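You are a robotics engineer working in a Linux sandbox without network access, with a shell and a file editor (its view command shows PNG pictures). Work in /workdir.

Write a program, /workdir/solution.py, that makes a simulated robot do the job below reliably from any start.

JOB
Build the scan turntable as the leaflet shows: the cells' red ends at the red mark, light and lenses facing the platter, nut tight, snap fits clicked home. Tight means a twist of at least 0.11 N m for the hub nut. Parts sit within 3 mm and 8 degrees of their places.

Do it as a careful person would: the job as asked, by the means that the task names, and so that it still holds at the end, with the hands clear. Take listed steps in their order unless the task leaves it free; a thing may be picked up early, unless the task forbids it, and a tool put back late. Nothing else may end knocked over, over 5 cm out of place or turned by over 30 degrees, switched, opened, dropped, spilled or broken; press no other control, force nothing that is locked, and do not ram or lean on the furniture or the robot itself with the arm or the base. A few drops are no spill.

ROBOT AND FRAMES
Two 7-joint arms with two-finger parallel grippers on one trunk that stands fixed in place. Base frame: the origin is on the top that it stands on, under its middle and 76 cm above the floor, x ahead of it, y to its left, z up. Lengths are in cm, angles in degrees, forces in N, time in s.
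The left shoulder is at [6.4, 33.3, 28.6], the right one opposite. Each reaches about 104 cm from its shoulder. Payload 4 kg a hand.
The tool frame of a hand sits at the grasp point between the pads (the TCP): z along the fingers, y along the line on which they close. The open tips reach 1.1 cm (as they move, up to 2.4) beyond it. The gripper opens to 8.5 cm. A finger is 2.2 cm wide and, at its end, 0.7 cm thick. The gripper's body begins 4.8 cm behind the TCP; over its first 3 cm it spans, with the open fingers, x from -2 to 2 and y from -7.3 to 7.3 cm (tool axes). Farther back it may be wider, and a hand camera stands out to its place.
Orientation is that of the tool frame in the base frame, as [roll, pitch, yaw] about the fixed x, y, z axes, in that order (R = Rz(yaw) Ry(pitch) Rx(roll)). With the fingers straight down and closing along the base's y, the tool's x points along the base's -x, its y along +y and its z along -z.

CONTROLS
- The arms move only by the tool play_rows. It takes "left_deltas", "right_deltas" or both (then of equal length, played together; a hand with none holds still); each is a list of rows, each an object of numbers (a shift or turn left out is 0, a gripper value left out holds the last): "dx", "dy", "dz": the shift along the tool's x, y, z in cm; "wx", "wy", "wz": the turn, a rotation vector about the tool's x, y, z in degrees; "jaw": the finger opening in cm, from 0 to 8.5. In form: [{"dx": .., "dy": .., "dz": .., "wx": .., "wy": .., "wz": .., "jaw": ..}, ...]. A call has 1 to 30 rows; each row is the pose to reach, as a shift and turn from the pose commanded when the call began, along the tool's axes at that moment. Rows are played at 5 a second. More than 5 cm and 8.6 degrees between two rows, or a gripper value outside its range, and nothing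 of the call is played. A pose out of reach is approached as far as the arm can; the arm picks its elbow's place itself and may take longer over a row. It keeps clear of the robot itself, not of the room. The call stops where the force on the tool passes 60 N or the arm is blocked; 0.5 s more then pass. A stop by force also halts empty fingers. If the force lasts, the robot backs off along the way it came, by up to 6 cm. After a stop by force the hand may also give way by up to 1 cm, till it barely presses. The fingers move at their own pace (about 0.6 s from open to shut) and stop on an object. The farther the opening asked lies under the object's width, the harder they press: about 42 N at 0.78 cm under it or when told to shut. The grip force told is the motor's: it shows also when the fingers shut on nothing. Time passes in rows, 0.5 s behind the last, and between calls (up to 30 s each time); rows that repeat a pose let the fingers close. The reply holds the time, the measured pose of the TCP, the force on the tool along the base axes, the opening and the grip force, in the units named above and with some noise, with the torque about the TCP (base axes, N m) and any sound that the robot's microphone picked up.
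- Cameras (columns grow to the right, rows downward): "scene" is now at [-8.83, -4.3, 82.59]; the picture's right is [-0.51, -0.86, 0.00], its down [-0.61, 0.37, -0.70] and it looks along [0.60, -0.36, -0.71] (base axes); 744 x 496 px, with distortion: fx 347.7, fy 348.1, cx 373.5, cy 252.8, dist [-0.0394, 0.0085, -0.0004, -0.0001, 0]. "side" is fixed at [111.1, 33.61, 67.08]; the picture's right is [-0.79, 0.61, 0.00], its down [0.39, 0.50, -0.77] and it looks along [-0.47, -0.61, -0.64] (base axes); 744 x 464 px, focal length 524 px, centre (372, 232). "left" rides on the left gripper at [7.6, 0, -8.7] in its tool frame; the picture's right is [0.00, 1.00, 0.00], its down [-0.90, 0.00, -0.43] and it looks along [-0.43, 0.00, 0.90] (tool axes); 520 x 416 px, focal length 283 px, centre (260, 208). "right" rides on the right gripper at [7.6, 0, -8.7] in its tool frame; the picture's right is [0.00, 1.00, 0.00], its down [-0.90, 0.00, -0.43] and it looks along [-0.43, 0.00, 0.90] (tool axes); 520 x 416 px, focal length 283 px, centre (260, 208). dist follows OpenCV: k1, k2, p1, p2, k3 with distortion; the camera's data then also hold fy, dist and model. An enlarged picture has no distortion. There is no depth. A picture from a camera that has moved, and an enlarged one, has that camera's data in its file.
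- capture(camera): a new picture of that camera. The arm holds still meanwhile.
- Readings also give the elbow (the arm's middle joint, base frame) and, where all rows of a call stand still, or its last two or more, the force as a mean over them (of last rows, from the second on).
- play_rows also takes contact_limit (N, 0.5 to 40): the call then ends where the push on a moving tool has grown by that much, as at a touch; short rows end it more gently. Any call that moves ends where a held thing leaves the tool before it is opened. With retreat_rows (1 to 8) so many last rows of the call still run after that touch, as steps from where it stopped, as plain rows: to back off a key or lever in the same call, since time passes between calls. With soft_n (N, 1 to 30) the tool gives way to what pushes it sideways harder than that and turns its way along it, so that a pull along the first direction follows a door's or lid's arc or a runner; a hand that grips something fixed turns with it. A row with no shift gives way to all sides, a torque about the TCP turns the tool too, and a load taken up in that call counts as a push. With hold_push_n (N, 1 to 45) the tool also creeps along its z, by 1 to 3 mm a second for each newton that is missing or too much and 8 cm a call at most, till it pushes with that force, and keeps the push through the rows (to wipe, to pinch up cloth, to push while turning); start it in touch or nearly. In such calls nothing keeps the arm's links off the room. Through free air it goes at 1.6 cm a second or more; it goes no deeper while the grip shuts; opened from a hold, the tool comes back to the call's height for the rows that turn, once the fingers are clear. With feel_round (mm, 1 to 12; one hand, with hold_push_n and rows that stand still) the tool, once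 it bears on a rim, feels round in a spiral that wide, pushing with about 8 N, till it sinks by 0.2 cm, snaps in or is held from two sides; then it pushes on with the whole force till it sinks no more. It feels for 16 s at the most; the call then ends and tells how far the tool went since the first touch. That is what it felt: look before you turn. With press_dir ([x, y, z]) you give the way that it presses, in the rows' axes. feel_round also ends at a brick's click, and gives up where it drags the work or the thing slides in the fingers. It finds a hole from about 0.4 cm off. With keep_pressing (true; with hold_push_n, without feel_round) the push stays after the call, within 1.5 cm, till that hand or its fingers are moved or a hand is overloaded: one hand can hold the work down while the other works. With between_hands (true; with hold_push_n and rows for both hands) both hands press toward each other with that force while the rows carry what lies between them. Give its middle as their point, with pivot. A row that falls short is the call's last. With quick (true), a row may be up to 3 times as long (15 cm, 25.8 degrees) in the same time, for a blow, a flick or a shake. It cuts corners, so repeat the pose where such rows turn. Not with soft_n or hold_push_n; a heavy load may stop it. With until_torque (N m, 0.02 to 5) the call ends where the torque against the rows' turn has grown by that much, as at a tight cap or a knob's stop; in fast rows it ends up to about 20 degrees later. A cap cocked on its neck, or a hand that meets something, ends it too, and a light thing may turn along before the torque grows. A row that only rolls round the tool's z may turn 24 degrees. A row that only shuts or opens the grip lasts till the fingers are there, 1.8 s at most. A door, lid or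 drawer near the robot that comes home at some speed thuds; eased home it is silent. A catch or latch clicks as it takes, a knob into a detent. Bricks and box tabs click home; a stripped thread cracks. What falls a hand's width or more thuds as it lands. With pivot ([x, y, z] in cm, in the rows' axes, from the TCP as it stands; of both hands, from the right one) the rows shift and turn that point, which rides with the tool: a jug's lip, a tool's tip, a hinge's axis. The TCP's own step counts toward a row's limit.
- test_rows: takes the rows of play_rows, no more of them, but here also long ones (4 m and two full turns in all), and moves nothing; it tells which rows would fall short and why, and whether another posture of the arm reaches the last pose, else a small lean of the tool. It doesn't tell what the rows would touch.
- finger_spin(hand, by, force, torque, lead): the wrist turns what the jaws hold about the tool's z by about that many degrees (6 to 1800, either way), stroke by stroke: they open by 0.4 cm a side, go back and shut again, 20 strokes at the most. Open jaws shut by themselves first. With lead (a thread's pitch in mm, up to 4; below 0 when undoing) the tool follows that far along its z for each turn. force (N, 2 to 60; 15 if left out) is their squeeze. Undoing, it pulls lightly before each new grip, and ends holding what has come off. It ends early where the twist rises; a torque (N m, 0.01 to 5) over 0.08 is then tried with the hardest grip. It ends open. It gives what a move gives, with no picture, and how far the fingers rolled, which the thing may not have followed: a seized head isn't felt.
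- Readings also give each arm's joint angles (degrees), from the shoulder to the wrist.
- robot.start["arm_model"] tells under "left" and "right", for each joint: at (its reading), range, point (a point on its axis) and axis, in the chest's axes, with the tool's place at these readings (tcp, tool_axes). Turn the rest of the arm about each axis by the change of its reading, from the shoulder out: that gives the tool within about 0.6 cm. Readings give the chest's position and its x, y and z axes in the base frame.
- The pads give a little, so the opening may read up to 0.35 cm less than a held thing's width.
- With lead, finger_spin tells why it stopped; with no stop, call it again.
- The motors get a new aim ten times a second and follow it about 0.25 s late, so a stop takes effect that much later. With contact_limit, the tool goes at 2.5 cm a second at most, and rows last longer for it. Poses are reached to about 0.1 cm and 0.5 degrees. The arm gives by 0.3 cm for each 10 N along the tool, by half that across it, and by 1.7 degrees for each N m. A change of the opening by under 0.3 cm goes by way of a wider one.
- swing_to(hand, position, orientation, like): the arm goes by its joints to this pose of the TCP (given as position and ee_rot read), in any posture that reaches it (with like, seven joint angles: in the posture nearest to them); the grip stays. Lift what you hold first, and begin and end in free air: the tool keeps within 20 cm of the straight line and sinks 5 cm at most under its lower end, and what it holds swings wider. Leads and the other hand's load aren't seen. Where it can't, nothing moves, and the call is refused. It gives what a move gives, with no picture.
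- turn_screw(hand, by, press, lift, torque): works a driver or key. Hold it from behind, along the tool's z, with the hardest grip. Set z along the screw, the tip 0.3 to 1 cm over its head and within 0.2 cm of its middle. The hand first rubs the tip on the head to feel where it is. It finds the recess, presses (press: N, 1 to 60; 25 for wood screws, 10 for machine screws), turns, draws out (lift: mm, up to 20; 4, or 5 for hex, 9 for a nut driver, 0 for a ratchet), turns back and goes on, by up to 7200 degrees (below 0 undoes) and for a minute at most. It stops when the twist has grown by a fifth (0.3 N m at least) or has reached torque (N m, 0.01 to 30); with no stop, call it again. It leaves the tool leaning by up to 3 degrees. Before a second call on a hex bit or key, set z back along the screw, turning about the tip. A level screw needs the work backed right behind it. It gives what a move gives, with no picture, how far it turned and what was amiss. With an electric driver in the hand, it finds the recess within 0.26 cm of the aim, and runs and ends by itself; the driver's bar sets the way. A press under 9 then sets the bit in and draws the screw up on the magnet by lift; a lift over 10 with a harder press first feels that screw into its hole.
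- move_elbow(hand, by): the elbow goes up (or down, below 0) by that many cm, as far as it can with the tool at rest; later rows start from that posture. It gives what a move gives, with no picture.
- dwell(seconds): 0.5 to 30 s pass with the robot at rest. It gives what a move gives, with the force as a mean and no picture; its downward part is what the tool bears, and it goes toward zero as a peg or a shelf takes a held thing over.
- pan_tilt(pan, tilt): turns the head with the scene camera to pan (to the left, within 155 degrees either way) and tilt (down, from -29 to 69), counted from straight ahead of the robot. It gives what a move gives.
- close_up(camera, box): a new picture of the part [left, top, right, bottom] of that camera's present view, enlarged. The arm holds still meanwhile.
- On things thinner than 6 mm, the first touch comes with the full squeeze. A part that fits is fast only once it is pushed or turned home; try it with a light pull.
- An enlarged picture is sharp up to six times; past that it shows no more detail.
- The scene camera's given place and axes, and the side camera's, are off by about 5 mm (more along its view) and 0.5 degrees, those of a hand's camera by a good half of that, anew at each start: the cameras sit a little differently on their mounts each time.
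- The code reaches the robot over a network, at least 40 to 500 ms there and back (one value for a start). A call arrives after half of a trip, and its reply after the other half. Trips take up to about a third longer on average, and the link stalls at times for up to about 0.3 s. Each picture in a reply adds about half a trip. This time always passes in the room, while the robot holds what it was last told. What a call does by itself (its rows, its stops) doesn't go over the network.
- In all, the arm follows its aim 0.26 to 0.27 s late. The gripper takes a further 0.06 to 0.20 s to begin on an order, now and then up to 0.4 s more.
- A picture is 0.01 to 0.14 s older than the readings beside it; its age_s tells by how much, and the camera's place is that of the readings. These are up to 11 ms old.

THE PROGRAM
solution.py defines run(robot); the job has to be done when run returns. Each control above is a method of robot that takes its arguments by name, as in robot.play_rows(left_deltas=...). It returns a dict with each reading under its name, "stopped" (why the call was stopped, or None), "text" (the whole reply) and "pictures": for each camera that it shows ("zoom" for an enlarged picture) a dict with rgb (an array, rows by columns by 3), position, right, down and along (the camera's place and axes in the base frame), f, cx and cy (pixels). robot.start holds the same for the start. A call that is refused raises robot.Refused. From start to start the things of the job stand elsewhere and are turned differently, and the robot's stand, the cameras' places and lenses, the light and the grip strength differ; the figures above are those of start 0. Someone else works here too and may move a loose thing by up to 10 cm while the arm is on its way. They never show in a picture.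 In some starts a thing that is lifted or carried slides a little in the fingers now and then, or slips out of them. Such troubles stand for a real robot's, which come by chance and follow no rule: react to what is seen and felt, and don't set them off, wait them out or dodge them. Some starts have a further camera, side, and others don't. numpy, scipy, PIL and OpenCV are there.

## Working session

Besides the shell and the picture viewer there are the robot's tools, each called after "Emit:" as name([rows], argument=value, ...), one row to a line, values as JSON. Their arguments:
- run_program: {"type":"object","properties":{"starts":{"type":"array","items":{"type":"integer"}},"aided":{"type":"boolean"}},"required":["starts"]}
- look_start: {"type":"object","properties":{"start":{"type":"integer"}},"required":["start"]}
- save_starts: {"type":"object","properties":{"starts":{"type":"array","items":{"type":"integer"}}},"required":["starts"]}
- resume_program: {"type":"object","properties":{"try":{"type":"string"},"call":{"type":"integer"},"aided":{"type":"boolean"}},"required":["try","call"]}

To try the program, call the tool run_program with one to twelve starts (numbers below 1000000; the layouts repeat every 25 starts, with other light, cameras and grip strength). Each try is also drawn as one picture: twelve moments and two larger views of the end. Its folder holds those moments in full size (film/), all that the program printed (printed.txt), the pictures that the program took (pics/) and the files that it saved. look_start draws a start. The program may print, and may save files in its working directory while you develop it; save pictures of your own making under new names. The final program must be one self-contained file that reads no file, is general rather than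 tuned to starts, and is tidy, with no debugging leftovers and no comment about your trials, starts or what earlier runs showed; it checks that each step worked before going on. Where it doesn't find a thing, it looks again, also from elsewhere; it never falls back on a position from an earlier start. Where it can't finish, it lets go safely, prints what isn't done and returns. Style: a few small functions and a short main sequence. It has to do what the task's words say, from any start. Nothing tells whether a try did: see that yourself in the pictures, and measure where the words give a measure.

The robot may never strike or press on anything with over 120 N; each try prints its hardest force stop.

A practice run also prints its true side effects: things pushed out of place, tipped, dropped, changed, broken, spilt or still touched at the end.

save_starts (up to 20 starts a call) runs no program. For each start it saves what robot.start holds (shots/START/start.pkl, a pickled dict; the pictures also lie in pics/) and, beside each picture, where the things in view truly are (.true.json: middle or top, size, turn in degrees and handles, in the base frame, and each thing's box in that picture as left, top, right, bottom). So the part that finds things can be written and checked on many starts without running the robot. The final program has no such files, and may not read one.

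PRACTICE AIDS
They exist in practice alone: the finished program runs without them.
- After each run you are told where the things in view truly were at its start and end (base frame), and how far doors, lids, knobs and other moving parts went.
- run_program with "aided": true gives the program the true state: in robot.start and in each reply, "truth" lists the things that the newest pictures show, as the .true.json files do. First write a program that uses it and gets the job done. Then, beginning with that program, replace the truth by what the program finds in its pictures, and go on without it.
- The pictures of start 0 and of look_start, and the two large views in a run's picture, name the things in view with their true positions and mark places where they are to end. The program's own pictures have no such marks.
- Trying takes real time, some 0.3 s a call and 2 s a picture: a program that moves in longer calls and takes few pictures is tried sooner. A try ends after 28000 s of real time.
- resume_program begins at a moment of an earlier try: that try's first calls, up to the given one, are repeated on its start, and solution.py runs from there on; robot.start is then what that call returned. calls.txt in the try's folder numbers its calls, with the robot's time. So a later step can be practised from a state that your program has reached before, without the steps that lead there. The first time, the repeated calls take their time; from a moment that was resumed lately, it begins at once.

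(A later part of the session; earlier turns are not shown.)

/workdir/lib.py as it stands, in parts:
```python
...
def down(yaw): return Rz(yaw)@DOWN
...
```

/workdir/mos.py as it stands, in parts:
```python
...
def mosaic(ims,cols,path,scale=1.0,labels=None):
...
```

View /workdir/pics/m.png

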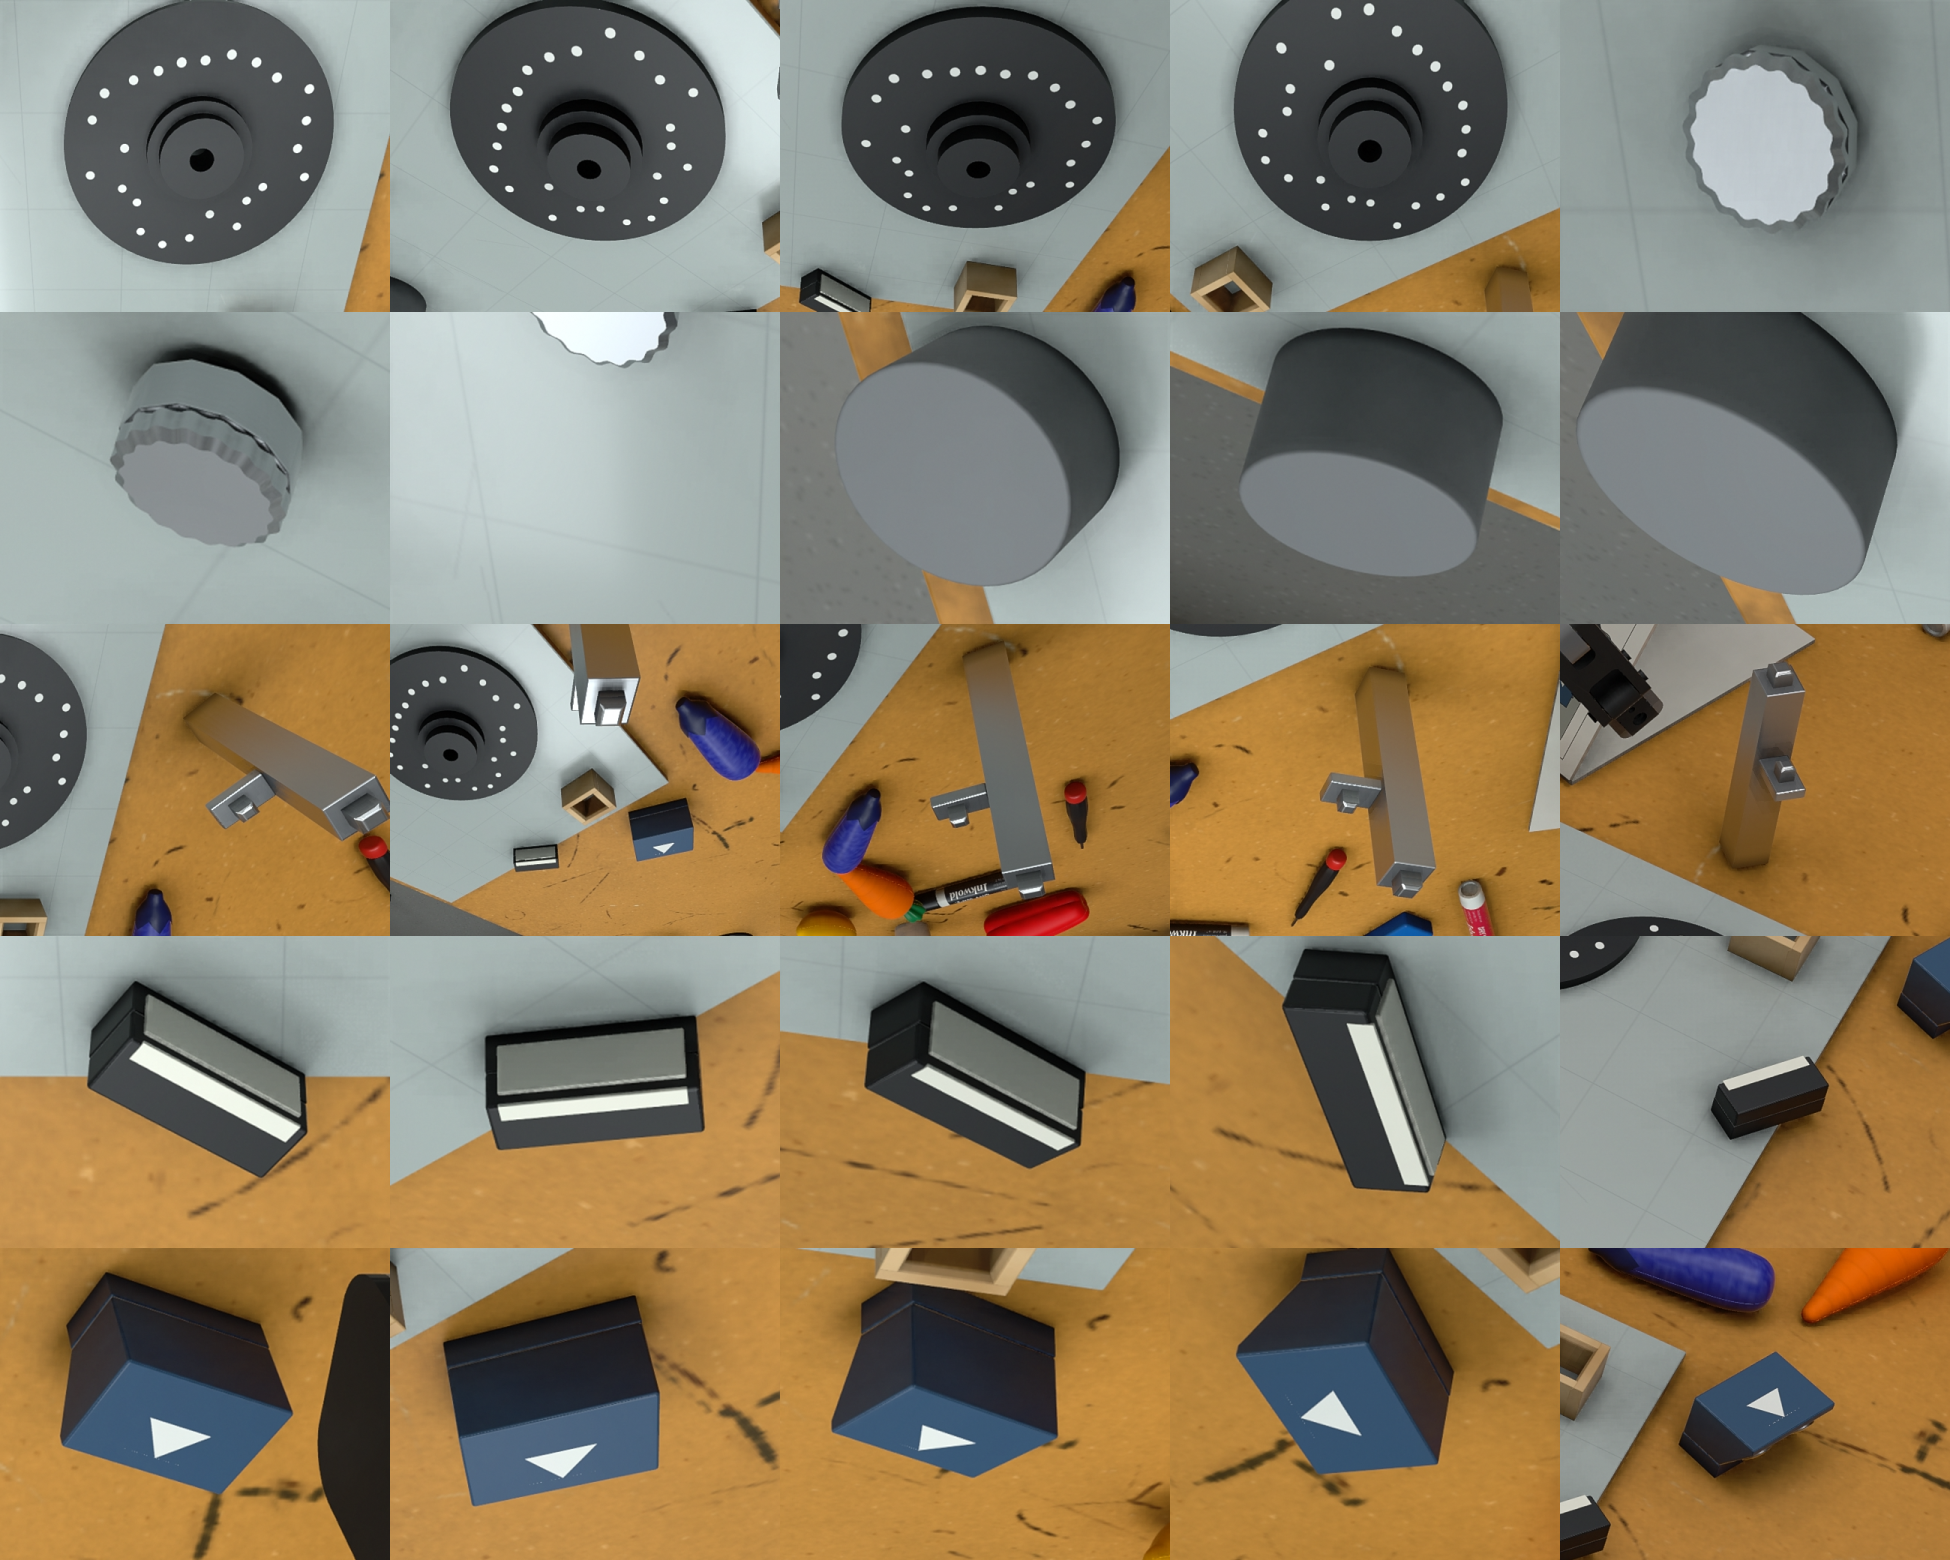

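```bash
cd /workdir
cat > geo.py <<'E'
import numpy as np, cv2
from scipy.spatial.transform import Rotation
def unit(v): 
    v=np.asarray(v,float); return v/np.maximum(np.linalg.norm(v,axis=-1,keepdims=True),1e-12)
def pose(p=(0,0,0),turn=(0,0,0)):
    T=np.eye(4); T[:3,:3]=Rotation.from_rotvec(np.array(turn,float),degrees=True).as_matrix(); T[:3,3]=p; return T
def inv(T): return np.linalg.inv(T)
def apply(T,P): return np.asarray(P,float)@T[:3,:3].T+T[:3,3]
def rotvec(T): return Rotation.from_matrix(T[:3,:3]).as_rotvec(degrees=True)
MOUNT=pose([7.6,0,-8.7],[0,-25.5,0])@pose(turn=[0,0,90])
class View:
    def __init__(s,pic):
        s.rgb=pic['rgb']; s.f=pic['f']; s.c=np.array([pic['cx'],pic['cy']])-.5
        T=np.eye(4); U,_,V=np.linalg.svd(np.c_[pic['right'],pic['down'],pic['along']]); T[:3,:3]=U@V; T[:3,3]=pic['position']
        s.given=T; s.T=T; s.pic=pic
        s.img=cv2.GaussianBlur(np.log(s.rgb.astype(np.float32)+25),(0,0),.8)
    def project(s,P):
        Q=apply(inv(s.T),P); return Q[...,:2]/np.maximum(Q[...,2:],1e-3)*s.f+s.c
    def rays(s,uv):
        d=(np.asarray(uv,float)-s.c)/s.f
        return np.concatenate([d,np.ones(d.shape[:-1]+(1,))],-1)@s.T[:3,:3].T
    def at_height(s,uv,z):
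        d=s.rays(uv); return s.T[:3,3]+d*((z-s.T[2,3])/d[...,2:])
    def sample(s,img,uv,border=cv2.BORDER_REPLICATE):
        return cv2.remap(img,uv.astype(np.float32),None,cv2.INTER_LINEAR,borderMode=border)
def ortho(v,T,x0,x1,y0,y1,z,res):
    X,Y=np.meshgrid(np.arange(x0,x1,1/res),np.arange(y1,y0,-1/res))
    return v.sample(v.rgb,v.project(apply(T,np.dstack([X,Y,np.full_like(X,z)]))),cv2.BORDER_CONSTANT)
E
cat > t1.py <<'E'
from geo import *; import pickle; from mos import *
np.set_printoptions(precision=3,suppress=True,linewidth=200)
print(MOUNT)
o=pickle.load(open('runs/008_start1/base.pkl','rb'))
V=[View(z) for z in o]
def tri(obs):
    A=np.zeros((3,3));b=np.zeros(3)
    for i,uv in obs:
        d=unit(V[i].rays(uv)); M=np.eye(3)-np.outer(d,d); A+=M; b+=M@V[i].T[:3,3]
    return np.linalg.solve(A,b)
# picks from the mosaic
tip=tri([(6,(1122-1040,179)),(22,(608-520,1147-832))]); print('tip',tip)
B=pose([tip[0],tip[1],0],[0,0,45])
def show(n,obs): print(n,apply(inv(B),tri(obs)))
show('plus',[(5,(755-520,268)),(9,(707-520,600-416)),(25,(1363-1040,953-832))])
show('frame corner',[(5,(535-520,94)),(21,(20,961-832))])
show('frame corner2',[(5,(664-520,272)),(21,(137,1102-832))])
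show('box corner',[(9,(557-520,564-416)),(17,(1077-1040,621-416))])
show('box corner',[(9,(1014-520,777-416)),(17,(1514-1040,757-416))])
show('pin',[(5,(770-520,51)),(9,(914-520,602-416)),(21,(273,929-832))])
show('pin',[(5,(896-520,51)),(9,(911-520,717-416)),(21,(410,929-832))])
show('socket',[(4,(10,169)),(7,(0,545-416))])
im=ortho(V[4],B,-19,14,-8,8,2.0,40)
for x in range(-19,14): cv2.line(im,((x+19)*40,0),((x+19)*40,12 if x%5 else 640),(255,0,255),1)
for y in range(-8,8): cv2.line(im,(0,(8-y)*40),(12 if y%5 else 1320,(8-y)*40),(255,0,255),1)
mosaic([im],1,'pics/m.png')
E
python3 t1.py
```

```text
[[ 0.    -0.903 -0.431  7.6  ]
 [ 1.     0.     0.     0.   ]
 [ 0.    -0.431  0.903 -8.7  ]
 [ 0.     0.     0.     1.   ]]
tip [ 53.575 -22.437   7.801]
plus [-12.835   2.761   1.404]
frame corner [-5.835 -2.521  2.972]
frame corner2 [-9.796  2.589  2.658]
box corner [-10.955   6.924   4.153]
box corner [-17.543  -6.265   3.949]
pin [-12.514  -3.473   2.929]
pin [-16.155  -3.481   2.905]
socket [-4.474  0.695 31.87 ]
```

View /workdir/pics/m.png

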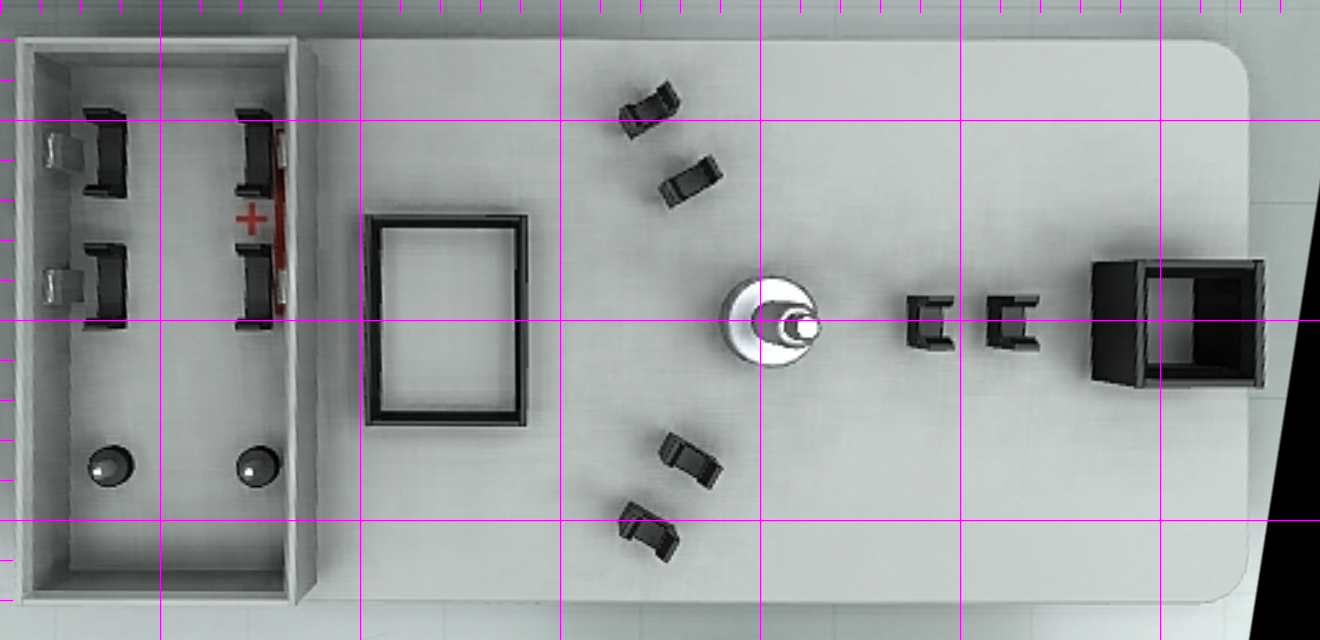

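```bash
cd /workdir; cat >> geo.py <<'E'

class Solid:
    """A convex body between two outlines with equally many corners."""
    def __init__(s,lower,upper,colour=None,smooth=False):
        s.lower,s.upper,s.colour,s.smooth=np.array(lower,float),np.array(upper,float),colour,smooth
    def moved(s,T): return Solid(apply(T,s.lower),apply(T,s.upper),s.colour,s.smooth)
    def planes(s):
        lo,up=s.lower,s.upper; n=len(lo)
        cap=lambda r:unit(np.cross(r-r.mean(0),np.roll(r,-1,0)-r.mean(0)).sum(0))
        N=np.vstack([unit(np.cross(np.roll(lo,-1,0)-lo,up-lo)),-cap(lo),cap(up)])
        return N,(N*np.vstack([lo,lo[0],up[0]])).sum(1)
    def edges(s):
        lo,up=s.lower,s.upper; n=len(lo); N,_=s.planes(); side=N[:n]
        bottom,top=np.tile(N[n],(n,1)),np.tile(N[n+1],(n,1))
        E=[(up,np.roll(up,-1,0),top,side,np.zeros(n))]
        if np.linalg.norm(up[0]-lo[0])>.02:
            E+=[(lo,np.roll(lo,-1,0),bottom,side,np.zeros(n)),(lo,up,np.roll(side,1,0),side,np.full(n,s.smooth))]
        else: E=[(up,np.roll(up,-1,0),top,top,np.zeros(n))]
        return [np.concatenate(x) for x in zip(*E)]
def box(x,y,z,colour=None):
    x,y,z=[(-a/2,a/2) if np.isscalar(a) else a for a in (x,y,z)]
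    ring=lambda h:[(x[0],y[0],h),(x[1],y[0],h),(x[1],y[1],h),(x[0],y[1],h)]
    return Solid(ring(z[0]),ring(z[1]),colour)
def cyl(d,z,colour=None,top=None,at=(0,0),n=24):
    a=np.arange(n)*2*np.pi/n
    ring=lambda d,h:np.c_[at[0]+d/2*np.cos(a),at[1]+d/2*np.sin(a),np.full(n,h)]
    return Solid(ring(d,z[0]),ring(top or d,z[1]),colour,True)
def mark(z): return (z,z+.01)
def frame(x,y,z,wall,colour=None):
    x,y=[(-a/2,a/2) if np.isscalar(a) else a for a in (x,y)]
    return [box((x[0],x[0]+wall),y,z,colour),box((x[1]-wall,x[1]),y,z,colour),box(x,(y[0],y[0]+wall),z,colour),box(x,(y[1]-wall,y[1]),z,colour)]
def moved(solids,T): return [s.moved(T) for s in solids]
class Model:
    def __init__(s,solids,gap=.25,like=None):
        s.solids=solids
        a,b,n1,n2,smooth=[np.concatenate(x) for x in zip(*[o.edges() for o in solids])]
        if like is None:
            count=np.maximum(1,np.round(np.linalg.norm(b-a,axis=1)/gap)).astype(int)
            s.e=np.repeat(np.arange(len(a)),count); s.t=np.concatenate([(np.arange(c)+.5)/c for c in count])
        else: s.e,s.t=like.e,like.t
        e=s.e
        s.P=a[e]+(b-a)[e]*s.t[:,None]; s.D=unit(b-a)[e]; s.n1,s.n2,s.smooth=n1[e],n2[e],smooth[e]>0
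        planes=[o.planes() for o in solids]
        s.N=np.vstack([p[0] for p in planes]); s.d=np.concatenate([p[1] for p in planes])
        s.first=np.cumsum([0]+[len(p[1]) for p in planes[:-1]])
    def hidden(s,P,eye):
        start=s.N@eye-s.d+.004; slope=(P-eye)@s.N.T
        t=-start/np.where(abs(slope)<1e-9,1e-9,slope)
        enter=np.maximum.reduceat(np.where(slope<0,t,-np.inf),s.first,1)
        leave=np.minimum.reduceat(np.where(slope>=0,t,np.inf),s.first,1)
        return ((enter<leave)&(enter<1)&(leave>0)).any(1)
    def visible(s,eye):
        v=eye-s.P; f1=(v*s.n1).sum(1)>0; f2=(v*s.n2).sum(1)>0
        i=np.flatnonzero(np.where(s.smooth,f1^f2,f1|f2))
        return i[~s.hidden(s.P[i],eye)]
def match(view,model,T,reach,keep=None):
    """For each edge point in view: index, picture normal, the place of the nearest strong edge, strength."""
    i=model.visible(apply(inv(T),view.T[:3,3]))
    if keep is not None: i=i[keep[i]]
    uv=view.project(apply(T,model.P[i])); h,w=view.rgb.shape[:2]
    ok=(uv[:,0]>3)&(uv[:,0]<w-4)&(uv[:,1]>3)&(uv[:,1]<h-4); i,uv=i[ok],uv[ok]
    if not len(i): return i,uv,uv,np.zeros(0)
    t=unit(view.project(apply(T,model.P[i]+.02*model.D[i]))-uv); n=np.c_[-t[:,1],t[:,0]]
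    scale=view.f/np.linalg.norm(T[:3,3]-view.T[:3,3]); r=max(2,reach*scale)
    s=np.arange(-int(r*1.5)-2,int(r*1.5)+3,.5 if r<8 else 1.)
    prof=sum(view.sample(view.img,(uv+k*t)[:,None]+s[None,:,None]*n[:,None]) for k in (-1.5,0,1.5))/3
    g=np.linalg.norm(np.gradient(prof,s,axis=1),axis=2)
    peak=(g[:,1:-1]>=g[:,:-2])&(g[:,1:-1]>g[:,2:])
    j=np.argmax(peak*np.sqrt(g[:,1:-1])*np.exp(-.5*(s[1:-1]/r)**2),1)+1; k=np.arange(len(j))
    a,b,c=g[k,j-1],g[k,j],g[k,j+1]
    off=s[j]+np.clip(.5*(a-c)/np.minimum(a-2*b+c,-1e-9),-.5,.5)*(s[1]-s[0])
    return i,n,uv+n*off[:,None],b
def draw(view,model,T,k=1):
    im=cv2.resize(view.rgb,None,fx=k,fy=k,interpolation=cv2.INTER_CUBIC).copy()
    i=model.visible(apply(inv(T),view.T[:3,3]))
    for u,v in (view.project(apply(T,model.P[i]))+.5)*k-.5:
        if abs(u)<1e4 and abs(v)<1e4: cv2.circle(im,(int(round(u*4)),int(round(v*4))),3,(255,0,255),-1,cv2.LINE_AA,2)
    return im
E
cat > dimfit.py <<'E'
from geo import *
def dimfit(build,dims,free,views,T0,dof=(0,1,5),mount=None,fitmount=False,reaches=(.3,.2,.12,.08,.05,.05),gap=.2,verbose=True,prior=.3):
    """views: list of views (all see the pose T0) or list of (view, index into T0 list)"""
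    dims=dict(dims); M0=Model(build(**dims),gap)
    if not isinstance(T0,list): T0=[T0]; views=[(v,0) for v in views]
    nd=len(dof); x=np.zeros(len(free)+nd*len(T0)+6); x0=np.array([dims[k] for k in free])
    def unpack(x):
        d=dict(dims); d.update(zip(free,x0+x[:len(free)])); Ts=[]
        for k,T in enumerate(T0):
            e=np.zeros(6); e[list(dof)]=x[len(free)+k*nd:len(free)+(k+1)*nd]; Ts.append(T@pose(e[:3],e[3:]*5))
        C=pose(x[-6:-3],x[-3:]*2)
        return d,Ts,C
    cache={}
    def model(d):
        key=tuple(d.values())
        if key not in cache: cache[key]=Model(build(**d),like=M0)
        return cache[key]
    def setup(x):
        d,Ts,C=unpack(x)
        if fitmount:
            for v,_ in views: v.T=v.given@C
        return model(d),Ts
    for reach in reaches:
        M,Ts=setup(x); m=[match(v,M,Ts[k],reach) for v,k in views]
        def res(x):
            M,Ts=setup(x)
            return np.concatenate([((v.project(apply(Ts[k],M.P[i]))-uv)*n).sum(1)/v.f*np.linalg.norm(Ts[k][:3,3]-v.T[:3,3]) for (v,k),(i,n,uv,g) in zip(views,m)])
        g=np.concatenate([a[3] for a in m]); r=res(x)
        J=np.array([(res(x+e*1e-3)-r)/1e-3 for e in np.eye(len(x))]).T
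        dx=np.zeros(len(x))
        for _ in range(5):
            w=np.minimum(g/.06,1)**2/(1+((r+J@dx)/(reach*.4))**2)**2
            dx=-np.linalg.solve(J.T@(J*w[:,None])+np.eye(len(x))*prior,J.T@(w*r))
        x=x+dx; r=res(x)
        if verbose: print(reach,len(r),'med',np.round(np.median(abs(r[g>.05])),4),end='; ')
    M,Ts=setup(x); d,Ts,C=unpack(x)
    if verbose: print('\n',{k:round(float(d[k]),3) for k in free})
    return d,M,Ts,C
E
cat > t2.py <<'E'
from dimfit import *; import pickle; from mos import *
np.set_printoptions(precision=3,suppress=True,linewidth=200)
o=pickle.load(open('runs/008_start1/base.pkl','rb'))
V=[View(z) for z in o]
def build(px0,px1,py,pt,bx0,bx1,by,bh,bw,fx,fa,fb,fh,fw,sx,sa,sh,sw,cd,ch,sd,s1,td,s2,r0,r1,ft,fo,fi,fz,fl,pinx,pindx,piny,pd,ph,pd2,ph2,cy0,cy1,cdx,ct,co,ci,cz,cl,cxm):
    S=[box((px0,px1),2*py,(-pt,0))]
    S+=frame((bx0,bx1),2*by,(0,bh),bw)+frame((fx-fa/2,fx+fa/2),fb,(0,fh),fw)+frame((sx-sa/2,sx+sa/2),sa,(0,sh),sw)
    S+=[cyl(cd,(0,ch)),cyl(sd,(ch,s1)),cyl(td,(s1,s2))]
    for a in (0,120,240):
        for r in (r0,r1):
            S+=moved([box(ft,(-fo,-fi),(0,fz)),box(ft,(fi,fo),(0,fz)),box(ft,2*fo,(0,fl))],pose(turn=[0,0,a])@pose([r,0,0]))
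    for k in (-1,1):
        S+=[cyl(pd,(0,ph),at=(pinx+k*pindx,piny),n=12),cyl(pd2,(ph,ph2),at=(pinx+k*pindx,piny),n=12)]
        for y in (cy0,cy1):
            S+=moved([box(ct,(-co,-ci),(0,cz)),box(ct,(ci,co),(0,cz)),box(ct,2*co,(0,cl))],pose([cxm+k*cdx,y,0]))
    return S
dims=dict(px0=-18,px1=12.4,py=7.1,pt=.7,bx0=-17.5,bx1=-11.1,by=6.5,bh=2.4,bw=.2,fx=-7.8,fa=3.9,fb=5.1,fh=.6,fw=.3,sx=9.7,sa=2.8,sh=2.6,sw=.35,cd=2.2,ch=1.6,sd=1.0,s1=5,td=.6,s2=6.1,r0=3.9,r1=5.9,ft=.6,fo=.65,fi=.35,fz=1.8,fl=.8,pinx=-14.3,pindx=1.8,piny=-3.5,pd=1.0,ph=.5,pd2=.4,ph2=1.3,cy0=.85,cy1=4.15,cdx=1.8,ct=.5,co=1.05,ci=.8,cz=1.3,cl=.4,cxm=-14.3)
B=pose([53.55,-22.45,1.65],[0,0,45])
d,M,Ts,C=dimfit(build,dims,list(dims),V,B,dof=(0,1,2,5),fitmount=True,reaches=(.35,.3,.25,.2,.15,.12,.08,.06,.05,.04))
print(Ts[0],rotvec(Ts[0]),C[:3,3],rotvec(C))
pickle.dump((d,Ts[0],C),open('basefit.pkl','wb'))
mosaic([draw(V[i],M,Ts[0],1.5) for i in (5,7,21,22)],2,'pics/m.png')
E
time python3 t2.py
```

```text
0.35 41087 med 0.0787; 0.3 41583 med 0.0493; Traceback (most recent call last):
  File "/workdir/t2.py", line 19, in <module>
    d,M,Ts,C=dimfit(build,dims,list(dims),V,B,dof=(0,1,2,5),fitmount=True,reaches=(.35,.3,.25,.2,.15,.12,.08,.06,.05,.04))
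             ~~~~~~^^^^^^^^^^^^^^^^^^^^^^^^^^^^^^^^^^^^^^^^^^^^^^^^^^^^^^^^^^^^^^^^^^^^^^^^^^^^^^^^^^^^^^^^^^^^^^^^^^^^^^^
  File "/workdir/dimfit.py", line 34, in dimfit
    x=x+dx; r=res(x)
              ~~~^^^
  File "/workdir/dimfit.py", line 26, in res
    M,Ts=setup(x)
         ~~~~~^^^
  File "/workdir/dimfit.py", line 22, in setup
    return model(d),Ts
           ~~~~~^^^
  File "/workdir/dimfit.py", line 16, in model
    if key not in cache: cache[key]=Model(build(**d),like=M0)
                                    ~~~~~^^^^^^^^^^^^^^^^^^^^
  File "/workdir/geo.py", line 70, in __init__
    s.P=a[e]+(b-a)[e]*s.t[:,None]; s.D=unit(b-a)[e]; s.n1,s.n2,s.smooth=n1[e],n2[e],smooth[e]>0
        ~^^^
IndexError: index 828 is out of bounds for axis 0 with size 828

real	0m4.680s
user	0m6.549s
sys	0m0.464s
```

View /workdir/pics/m.png

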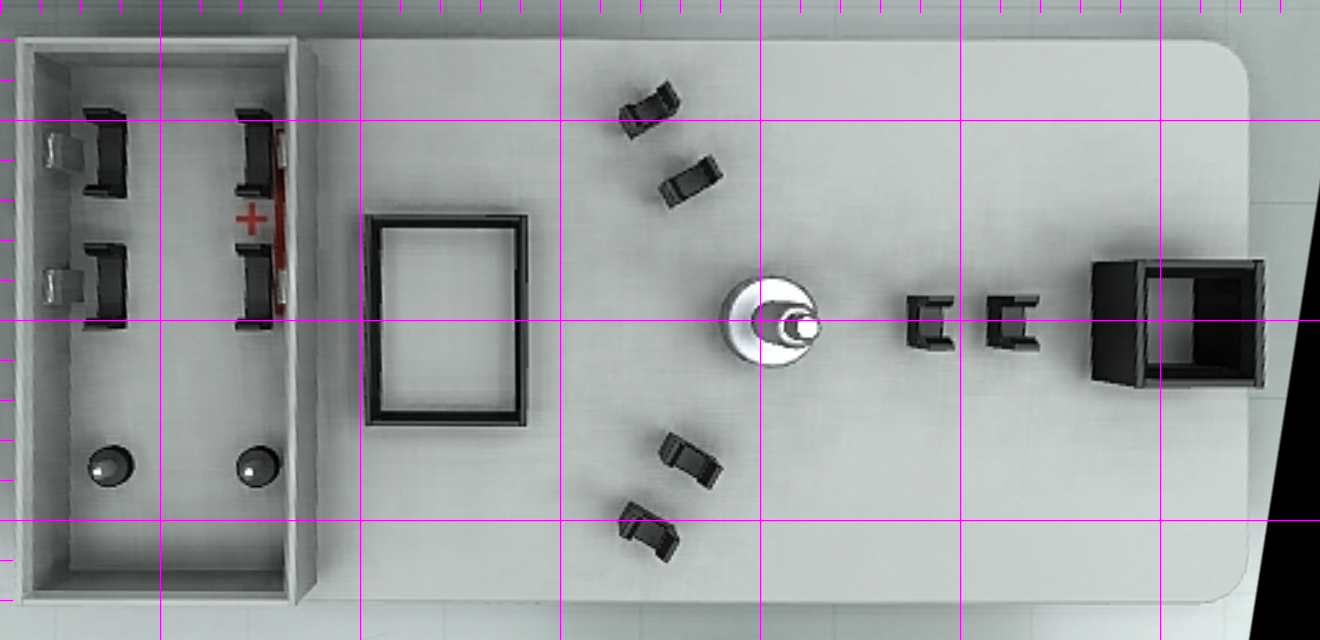

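```bash
cd /workdir; sed -i "s/d,M,Ts,C=dimfit(build,dims,list(dims),V,B,dof=(0,1,2,5),fitmount=True,reaches=(.35,.3,.25,.2,.15,.12,.08,.06,.05,.04))/d,M,Ts,C=dimfit(build,dims,[],V,B,dof=(0,1,2,5),fitmount=True,reaches=(.35,.3,.2,.15))\nfor v in V: v.given0=v.given; v.given=v.T\nC0=C\nd,M,Ts,C=dimfit(build,dims,[k for k in dims if k not in ('pt','px0')],V,Ts[0],dof=(0,1,2,5),fitmount=True,reaches=(.2,.15,.15,.12,.1,.08,.06,.05,.04,.04),prior=5); C=C0@C/" t2.py; time python3 t2.py
```

```text
0.35 41087 med 0.1088; 0.3 40798 med 0.0865; 0.2 40660 med 0.0545; 0.15 40559 med 0.0458; 
 {}
0.2 40612 med 0.0301; 0.15 40330 med 0.0253; 0.15 40165 med 0.025; 0.12 40160 med 0.024; 0.1 40182 med 0.0232; 0.08 40158 med 0.0225; 0.06 40170 med 0.022; 0.05 40158 med 0.0219; 0.04 40166 med 0.0219; 0.04 40166 med 0.022; 
 {'px1': 12.05, 'py': 6.979, 'bx0': -17.514, 'bx1': -11.086, 'by': 6.506, 'bh': 2.334, 'bw': 0.25, 'fx': -7.792, 'fa': 3.866, 'fb': 5.16, 'fh': 0.483, 'fw': 0.303, 'sx': 9.607, 'sa': 2.915, 'sh': 2.434, 'sw': 0.42, 'cd': 2.038, 'ch': 1.328, 'sd': 1.0, 's1': 4.798, 'td': 0.594, 's2': 5.958, 'r0': 3.861, 'r1': 5.846, 'ft': 0.607, 'fo': 0.638, 'fi': 0.351, 'fz': 1.703, 'fl': 0.948, 'pinx': -14.354, 'pindx': 1.82, 'piny': -3.639, 'pd': 1.02, 'ph': 0.381, 'pd2': 0.38, 'ph2': 1.265, 'cy0': 0.81, 'cy1': 4.047, 'cdx': 1.817, 'ct': 0.617, 'co': 1.048, 'ci': 0.758, 'cz': 1.033, 'cl': 0.025, 'cxm': -14.355}
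[[  0.707  -0.708   0.     53.332]
 [  0.708   0.707   0.    -22.278]
 [  0.      0.      1.      2.103]
 [  0.      0.      0.      1.   ]] [ 0.     0.    45.044] [0.056 0.265 0.11 ] [ 0.024  0.11  -0.111]
real	0m15.865s
user	0m23.842s
sys	0m0.669s
```

View /workdir/pics/m.png

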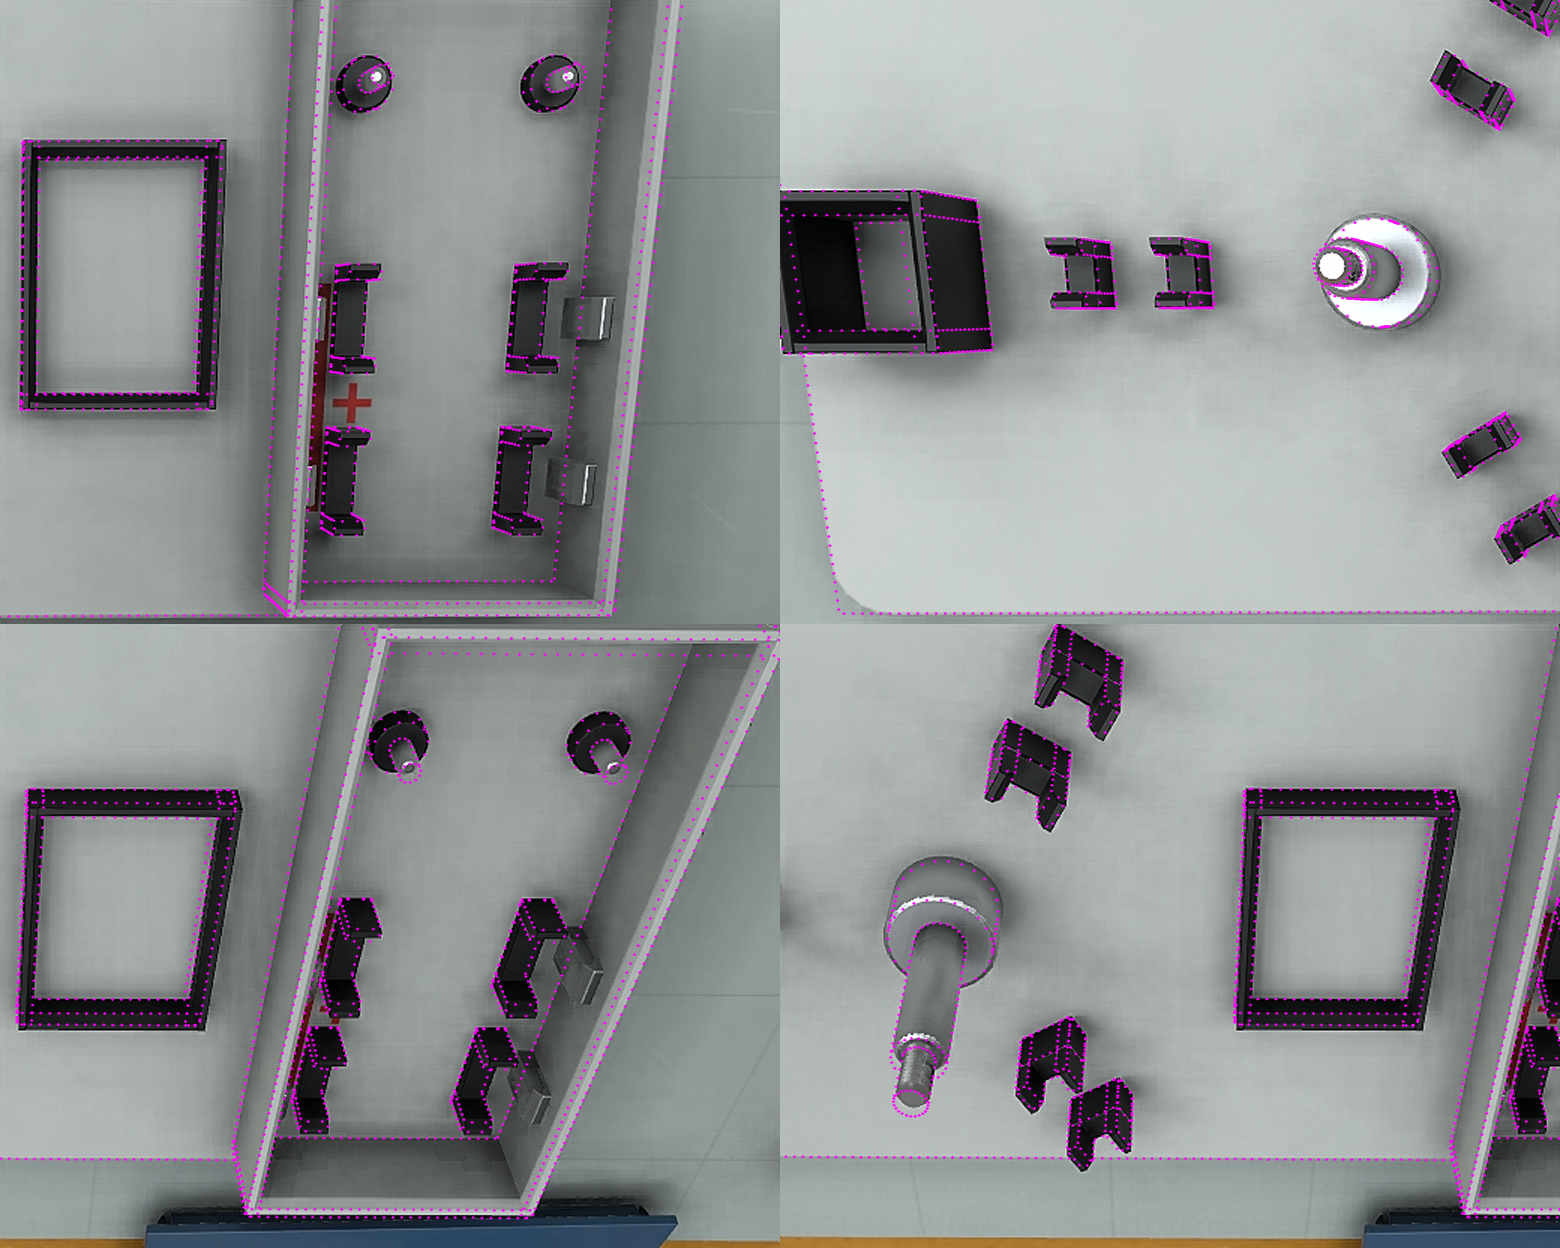

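```bash
cd /workdir; python3 - <<'E'
import re
s=open('geo.py').read()
s=s.replace("s.img=cv2.GaussianBlur(np.log(s.rgb.astype(np.float32)+25),(0,0),.8)","s.img=cv2.GaussianBlur(s.rgb.astype(np.float32),(0,0),.8)")
s=s.replace("""    g=np.linalg.norm(np.gradient(prof,s,axis=1),axis=2)
""","""    g=np.linalg.norm(np.gradient(prof,s,axis=1),axis=2); light=prof.mean(2)+30
""").replace("peak*np.sqrt(g[:,1:-1])","peak*np.sqrt((g/light)[:,1:-1])").replace("return i,n,uv+n*off[:,None],b","return i,n,uv+n*off[:,None],b/light[k,j]")
open('geo.py','w').write(s)
s=open('t2.py').read()
s=s.replace("B=pose([53.55,-22.45,1.65],[0,0,45])","B=pose([53.33,-22.28,2.1],[0,0,45]); dims=pickle.load(open('basefit.pkl','rb'))[0]; dims['cl']=.1; dims['pt']=1.2\nimport sys\nif len(sys.argv)>1:\n  for v in V:\n    T=np.eye(4); T[:3,:3]=v.pic['R']; T[:3,3]=v.pic['tcp']; v.given=v.T=T@MOUNT")
s=s.replace("('pt','px0')","('pt','cl')")
s=s.replace("pickle.dump((d,Ts[0],C),open('basefit.pkl','wb'))","""if len(sys.argv)==1: pickle.dump((d,Ts[0],C),open('basefit2.pkl','wb'))
for k in range(7):
    _,_,T2,_=dimfit(build,d,[],V[4*k:4*k+4],Ts[0],dof=(0,1,2,5),reaches=(.1,.06,.04),verbose=False)
    E=inv(Ts[0])@T2[0]; print(k,E[:3,3],rotvec(E))""")
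open('t2.py','w').write(s)
E
python3 t2.py; python3 t2.py tcp | tail -13
```

```text
0.35 39767 med 0.0865; 0.3 39921 med 0.0347; 0.2 39784 med 0.0257; 0.15 39834 med 0.0243; 
 {}
0.2 39832 med 0.0256; 0.15 39900 med 0.0246; 0.15 39939 med 0.0245; 0.12 39904 med 0.0235; 0.1 39902 med 0.0227; 0.08 39890 med 0.022; 0.06 39861 med 0.0216; 0.05 39854 med 0.0215; 0.04 39860 med 0.0216; 0.04 39862 med 0.0218; 
 {'px0': -17.968, 'px1': 12.006, 'py': 6.951, 'bx0': -17.445, 'bx1': -11.042, 'by': 6.481, 'bh': 2.332, 'bw': 0.248, 'fx': -7.764, 'fa': 3.857, 'fb': 5.145, 'fh': 0.487, 'fw': 0.305, 'sx': 9.589, 'sa': 2.905, 'sh': 2.406, 'sw': 0.41, 'cd': 2.025, 'ch': 1.316, 'sd': 0.998, 's1': 4.588, 'td': 0.587, 's2': 5.945, 'r0': 3.845, 'r1': 5.825, 'ft': 0.604, 'fo': 0.637, 'fi': 0.351, 'fz': 1.703, 'fl': 0.944, 'pinx': -14.298, 'pindx': 1.813, 'piny': -3.624, 'pd': 1.014, 'ph': 0.383, 'pd2': 0.382, 'ph2': 1.269, 'cy0': 0.808, 'cy1': 4.029, 'cdx': 1.808, 'ct': 0.646, 'co': 1.043, 'ci': 0.757, 'cz': 1.004, 'cxm': -14.3}
[[  0.707  -0.708   0.     53.318]
 [  0.708   0.707   0.    -22.289]
 [  0.      0.      1.      2.1  ]
 [  0.      0.      0.      1.   ]] [ 0.     0.    45.041] [0.044 0.234 0.219] [ 0.016  0.128 -0.098]
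0 [ 0.023 -0.033  0.014] [ 0.     0.    -0.044]
1 [ 0.029 -0.004 -0.013] [ 0.     0.    -0.027]
2 [-0.004 -0.001 -0.002] [0.    0.    0.005]
3 [-0.007  0.008 -0.009] [ 0.     0.    -0.035]
4 [ 0.033 -0.004 -0.024] [0.    0.    0.005]
5 [-0.007  0.001 -0.005] [0.    0.    0.042]
6 [-0.014  0.013  0.035] [ 0.     0.    -0.001]
0.2 39870 med 0.0227; 0.15 39938 med 0.0202; 0.15 39867 med 0.0199; 0.12 39861 med 0.0189; 0.1 39829 med 0.0182; 0.08 39811 med 0.0177; 0.06 39822 med 0.0171; 0.05 39818 med 0.0169; 0.04 39825 med 0.017; 0.04 39828 med 0.017; 
 {'px0': -17.974, 'px1': 11.936, 'py': 6.935, 'bx0': -17.477, 'bx1': -11.039, 'by': 6.517, 'bh': 2.182, 'bw': 0.313, 'fx': -7.742, 'fa': 3.826, 'fb': 5.135, 'fh': 0.503, 'fw': 0.3, 'sx': 9.556, 'sa': 2.904, 'sh': 2.347, 'sw': 0.418, 'cd': 2.02, 'ch': 1.333, 'sd': 0.996, 's1': 4.585, 'td': 0.576, 's2': 5.905, 'r0': 3.831, 'r1': 5.801, 'ft': 0.596, 'fo': 0.635, 'fi': 0.354, 'fz': 1.806, 'fl': 0.925, 'pinx': -14.269, 'pindx': 1.811, 'piny': -3.616, 'pd': 1.012, 'ph': 0.371, 'pd2': 0.388, 'ph2': 1.294, 'cy0': 0.806, 'cy1': 4.014, 'cdx': 1.807, 'ct': 0.602, 'co': 1.038, 'ci': 0.751, 'cz': 1.112, 'cxm': -14.257}
[[  0.705  -0.709   0.     53.393]
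 [  0.709   0.705   0.    -22.25 ]
 [  0.      0.      1.      2.077]
 [  0.      0.      0.      1.   ]] [ 0.     0.    45.132] [0.034 0.097 0.362] [-0.056  0.182 -0.242]
0 [ 0.005 -0.006 -0.005] [0.    0.    0.005]
1 [0.001 0.003 0.014] [ 0.     0.    -0.008]
2 [ 0.009 -0.01   0.011] [ 0.     0.    -0.051]
3 [-0.021  0.028 -0.016] [0.    0.    0.048]
4 [-0.009  0.002 -0.007] [0.    0.    0.029]
5 [-0.007 -0.017 -0.023] [ 0.     0.    -0.029]
6 [ 0.013  0.008 -0.008] [0.    0.    0.021]
```

```bash
cd /workdir; cat > t3.py <<'E'
from geo import *; import pickle
np.set_printoptions(precision=3,suppress=True,linewidth=200)
def show(zs):
  for z in zs:
    v=View(z); T=np.eye(4); T[:3,:3]=z['R']; T[:3,3]=z['tcp']; C=T@MOUNT
    print(v.given[:3,3]-C[:3,3], rotvec(v.given@inv(C)), rotvec(inv(C)@v.given))
o=pickle.load(open('runs/008_start1/base.pkl','rb'))
show(o[:4]);show(o[4::4]); print()
o=pickle.load(open('runs/009_start2/parts.pkl','rb'))
show(o['control card']+o['thrust bush'])
o=pickle.load(open('runs/010_start2/parts.pkl','rb'))
show(o['dotted platter'])
E
python3 t3.py
```

```text
[-0.132 -0.104 -0.05 ] [ 0.034 -0.054  0.031] [-0.062 -0.006 -0.034]
[-0.132 -0.104 -0.05 ] [ 0.036 -0.056  0.031] [-0.065 -0.006 -0.034]
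[-0.132 -0.114 -0.04 ] [ 0.037 -0.059  0.025] [-0.067 -0.009 -0.028]
[-0.132 -0.114 -0.04 ] [ 0.037 -0.063  0.029] [-0.07  -0.011 -0.033]
[-0.059 -0.11  -0.091] [ 0.081 -0.071  0.035] [-0.007 -0.096 -0.06 ]
[-0.091 -0.068 -0.091] [ 0.144 -0.043  0.128] [ 0.132 -0.039 -0.142]
[-0.141 -0.046 -0.06 ] [ 0.108 -0.043  0.008] [0.047 0.105 0.018]
[-0.076 -0.027 -0.078] [ 0.076 -0.051  0.019] [ 0.09   0.003 -0.026]
[-0.106 -0.051 -0.073] [ 0.095 -0.052  0.108] [-0.03   0.012 -0.149]
[-0.119 -0.094 -0.061] [ 0.086 -0.041  0.054] [-0.09   0.062 -0.012]

[ 0.083  0.048 -0.09 ] [-0.021  0.067  0.053] [-0.032  0.073 -0.037]
[ 0.078  0.086 -0.08 ] [-0.066  0.069  0.121] [-0.095  0.097 -0.072]
[ 0.078  0.069 -0.051] [-0.079  0.03   0.035] [0.035 0.069 0.049]
[ 0.026  0.042 -0.084] [-0.029  0.056  0.051] [ 0.06   0.051 -0.019]
[ 0.066  0.014 -0.071] [-0.089  0.065  0.036] [ 0.017  0.114 -0.008]
[ 0.09   0.074 -0.085] [-0.062  0.029  0.071] [-0.064  0.071 -0.023]
[ 0.077  0.087 -0.074] [-0.052  0.056  0.077] [-0.068  0.083 -0.016]
[ 0.023  0.067 -0.096] [-0.039  0.021  0.014] [ 0.042  0.003 -0.019]
[ 0.071  0.059 -0.104] [-0.116  0.084  0.053] [ 0.142  0.011 -0.057]
[ 0.     0.155 -0.137] [-0.14   0.071 -0.138] [ 0.07  -0.186 -0.065]
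[ 0.062  0.085 -0.049] [-0.102  0.136  0.076] [0.156 0.094 0.036]
[ 0.074  0.052 -0.065] [-0.027  0.089  0.069] [0.005 0.106 0.046]
```

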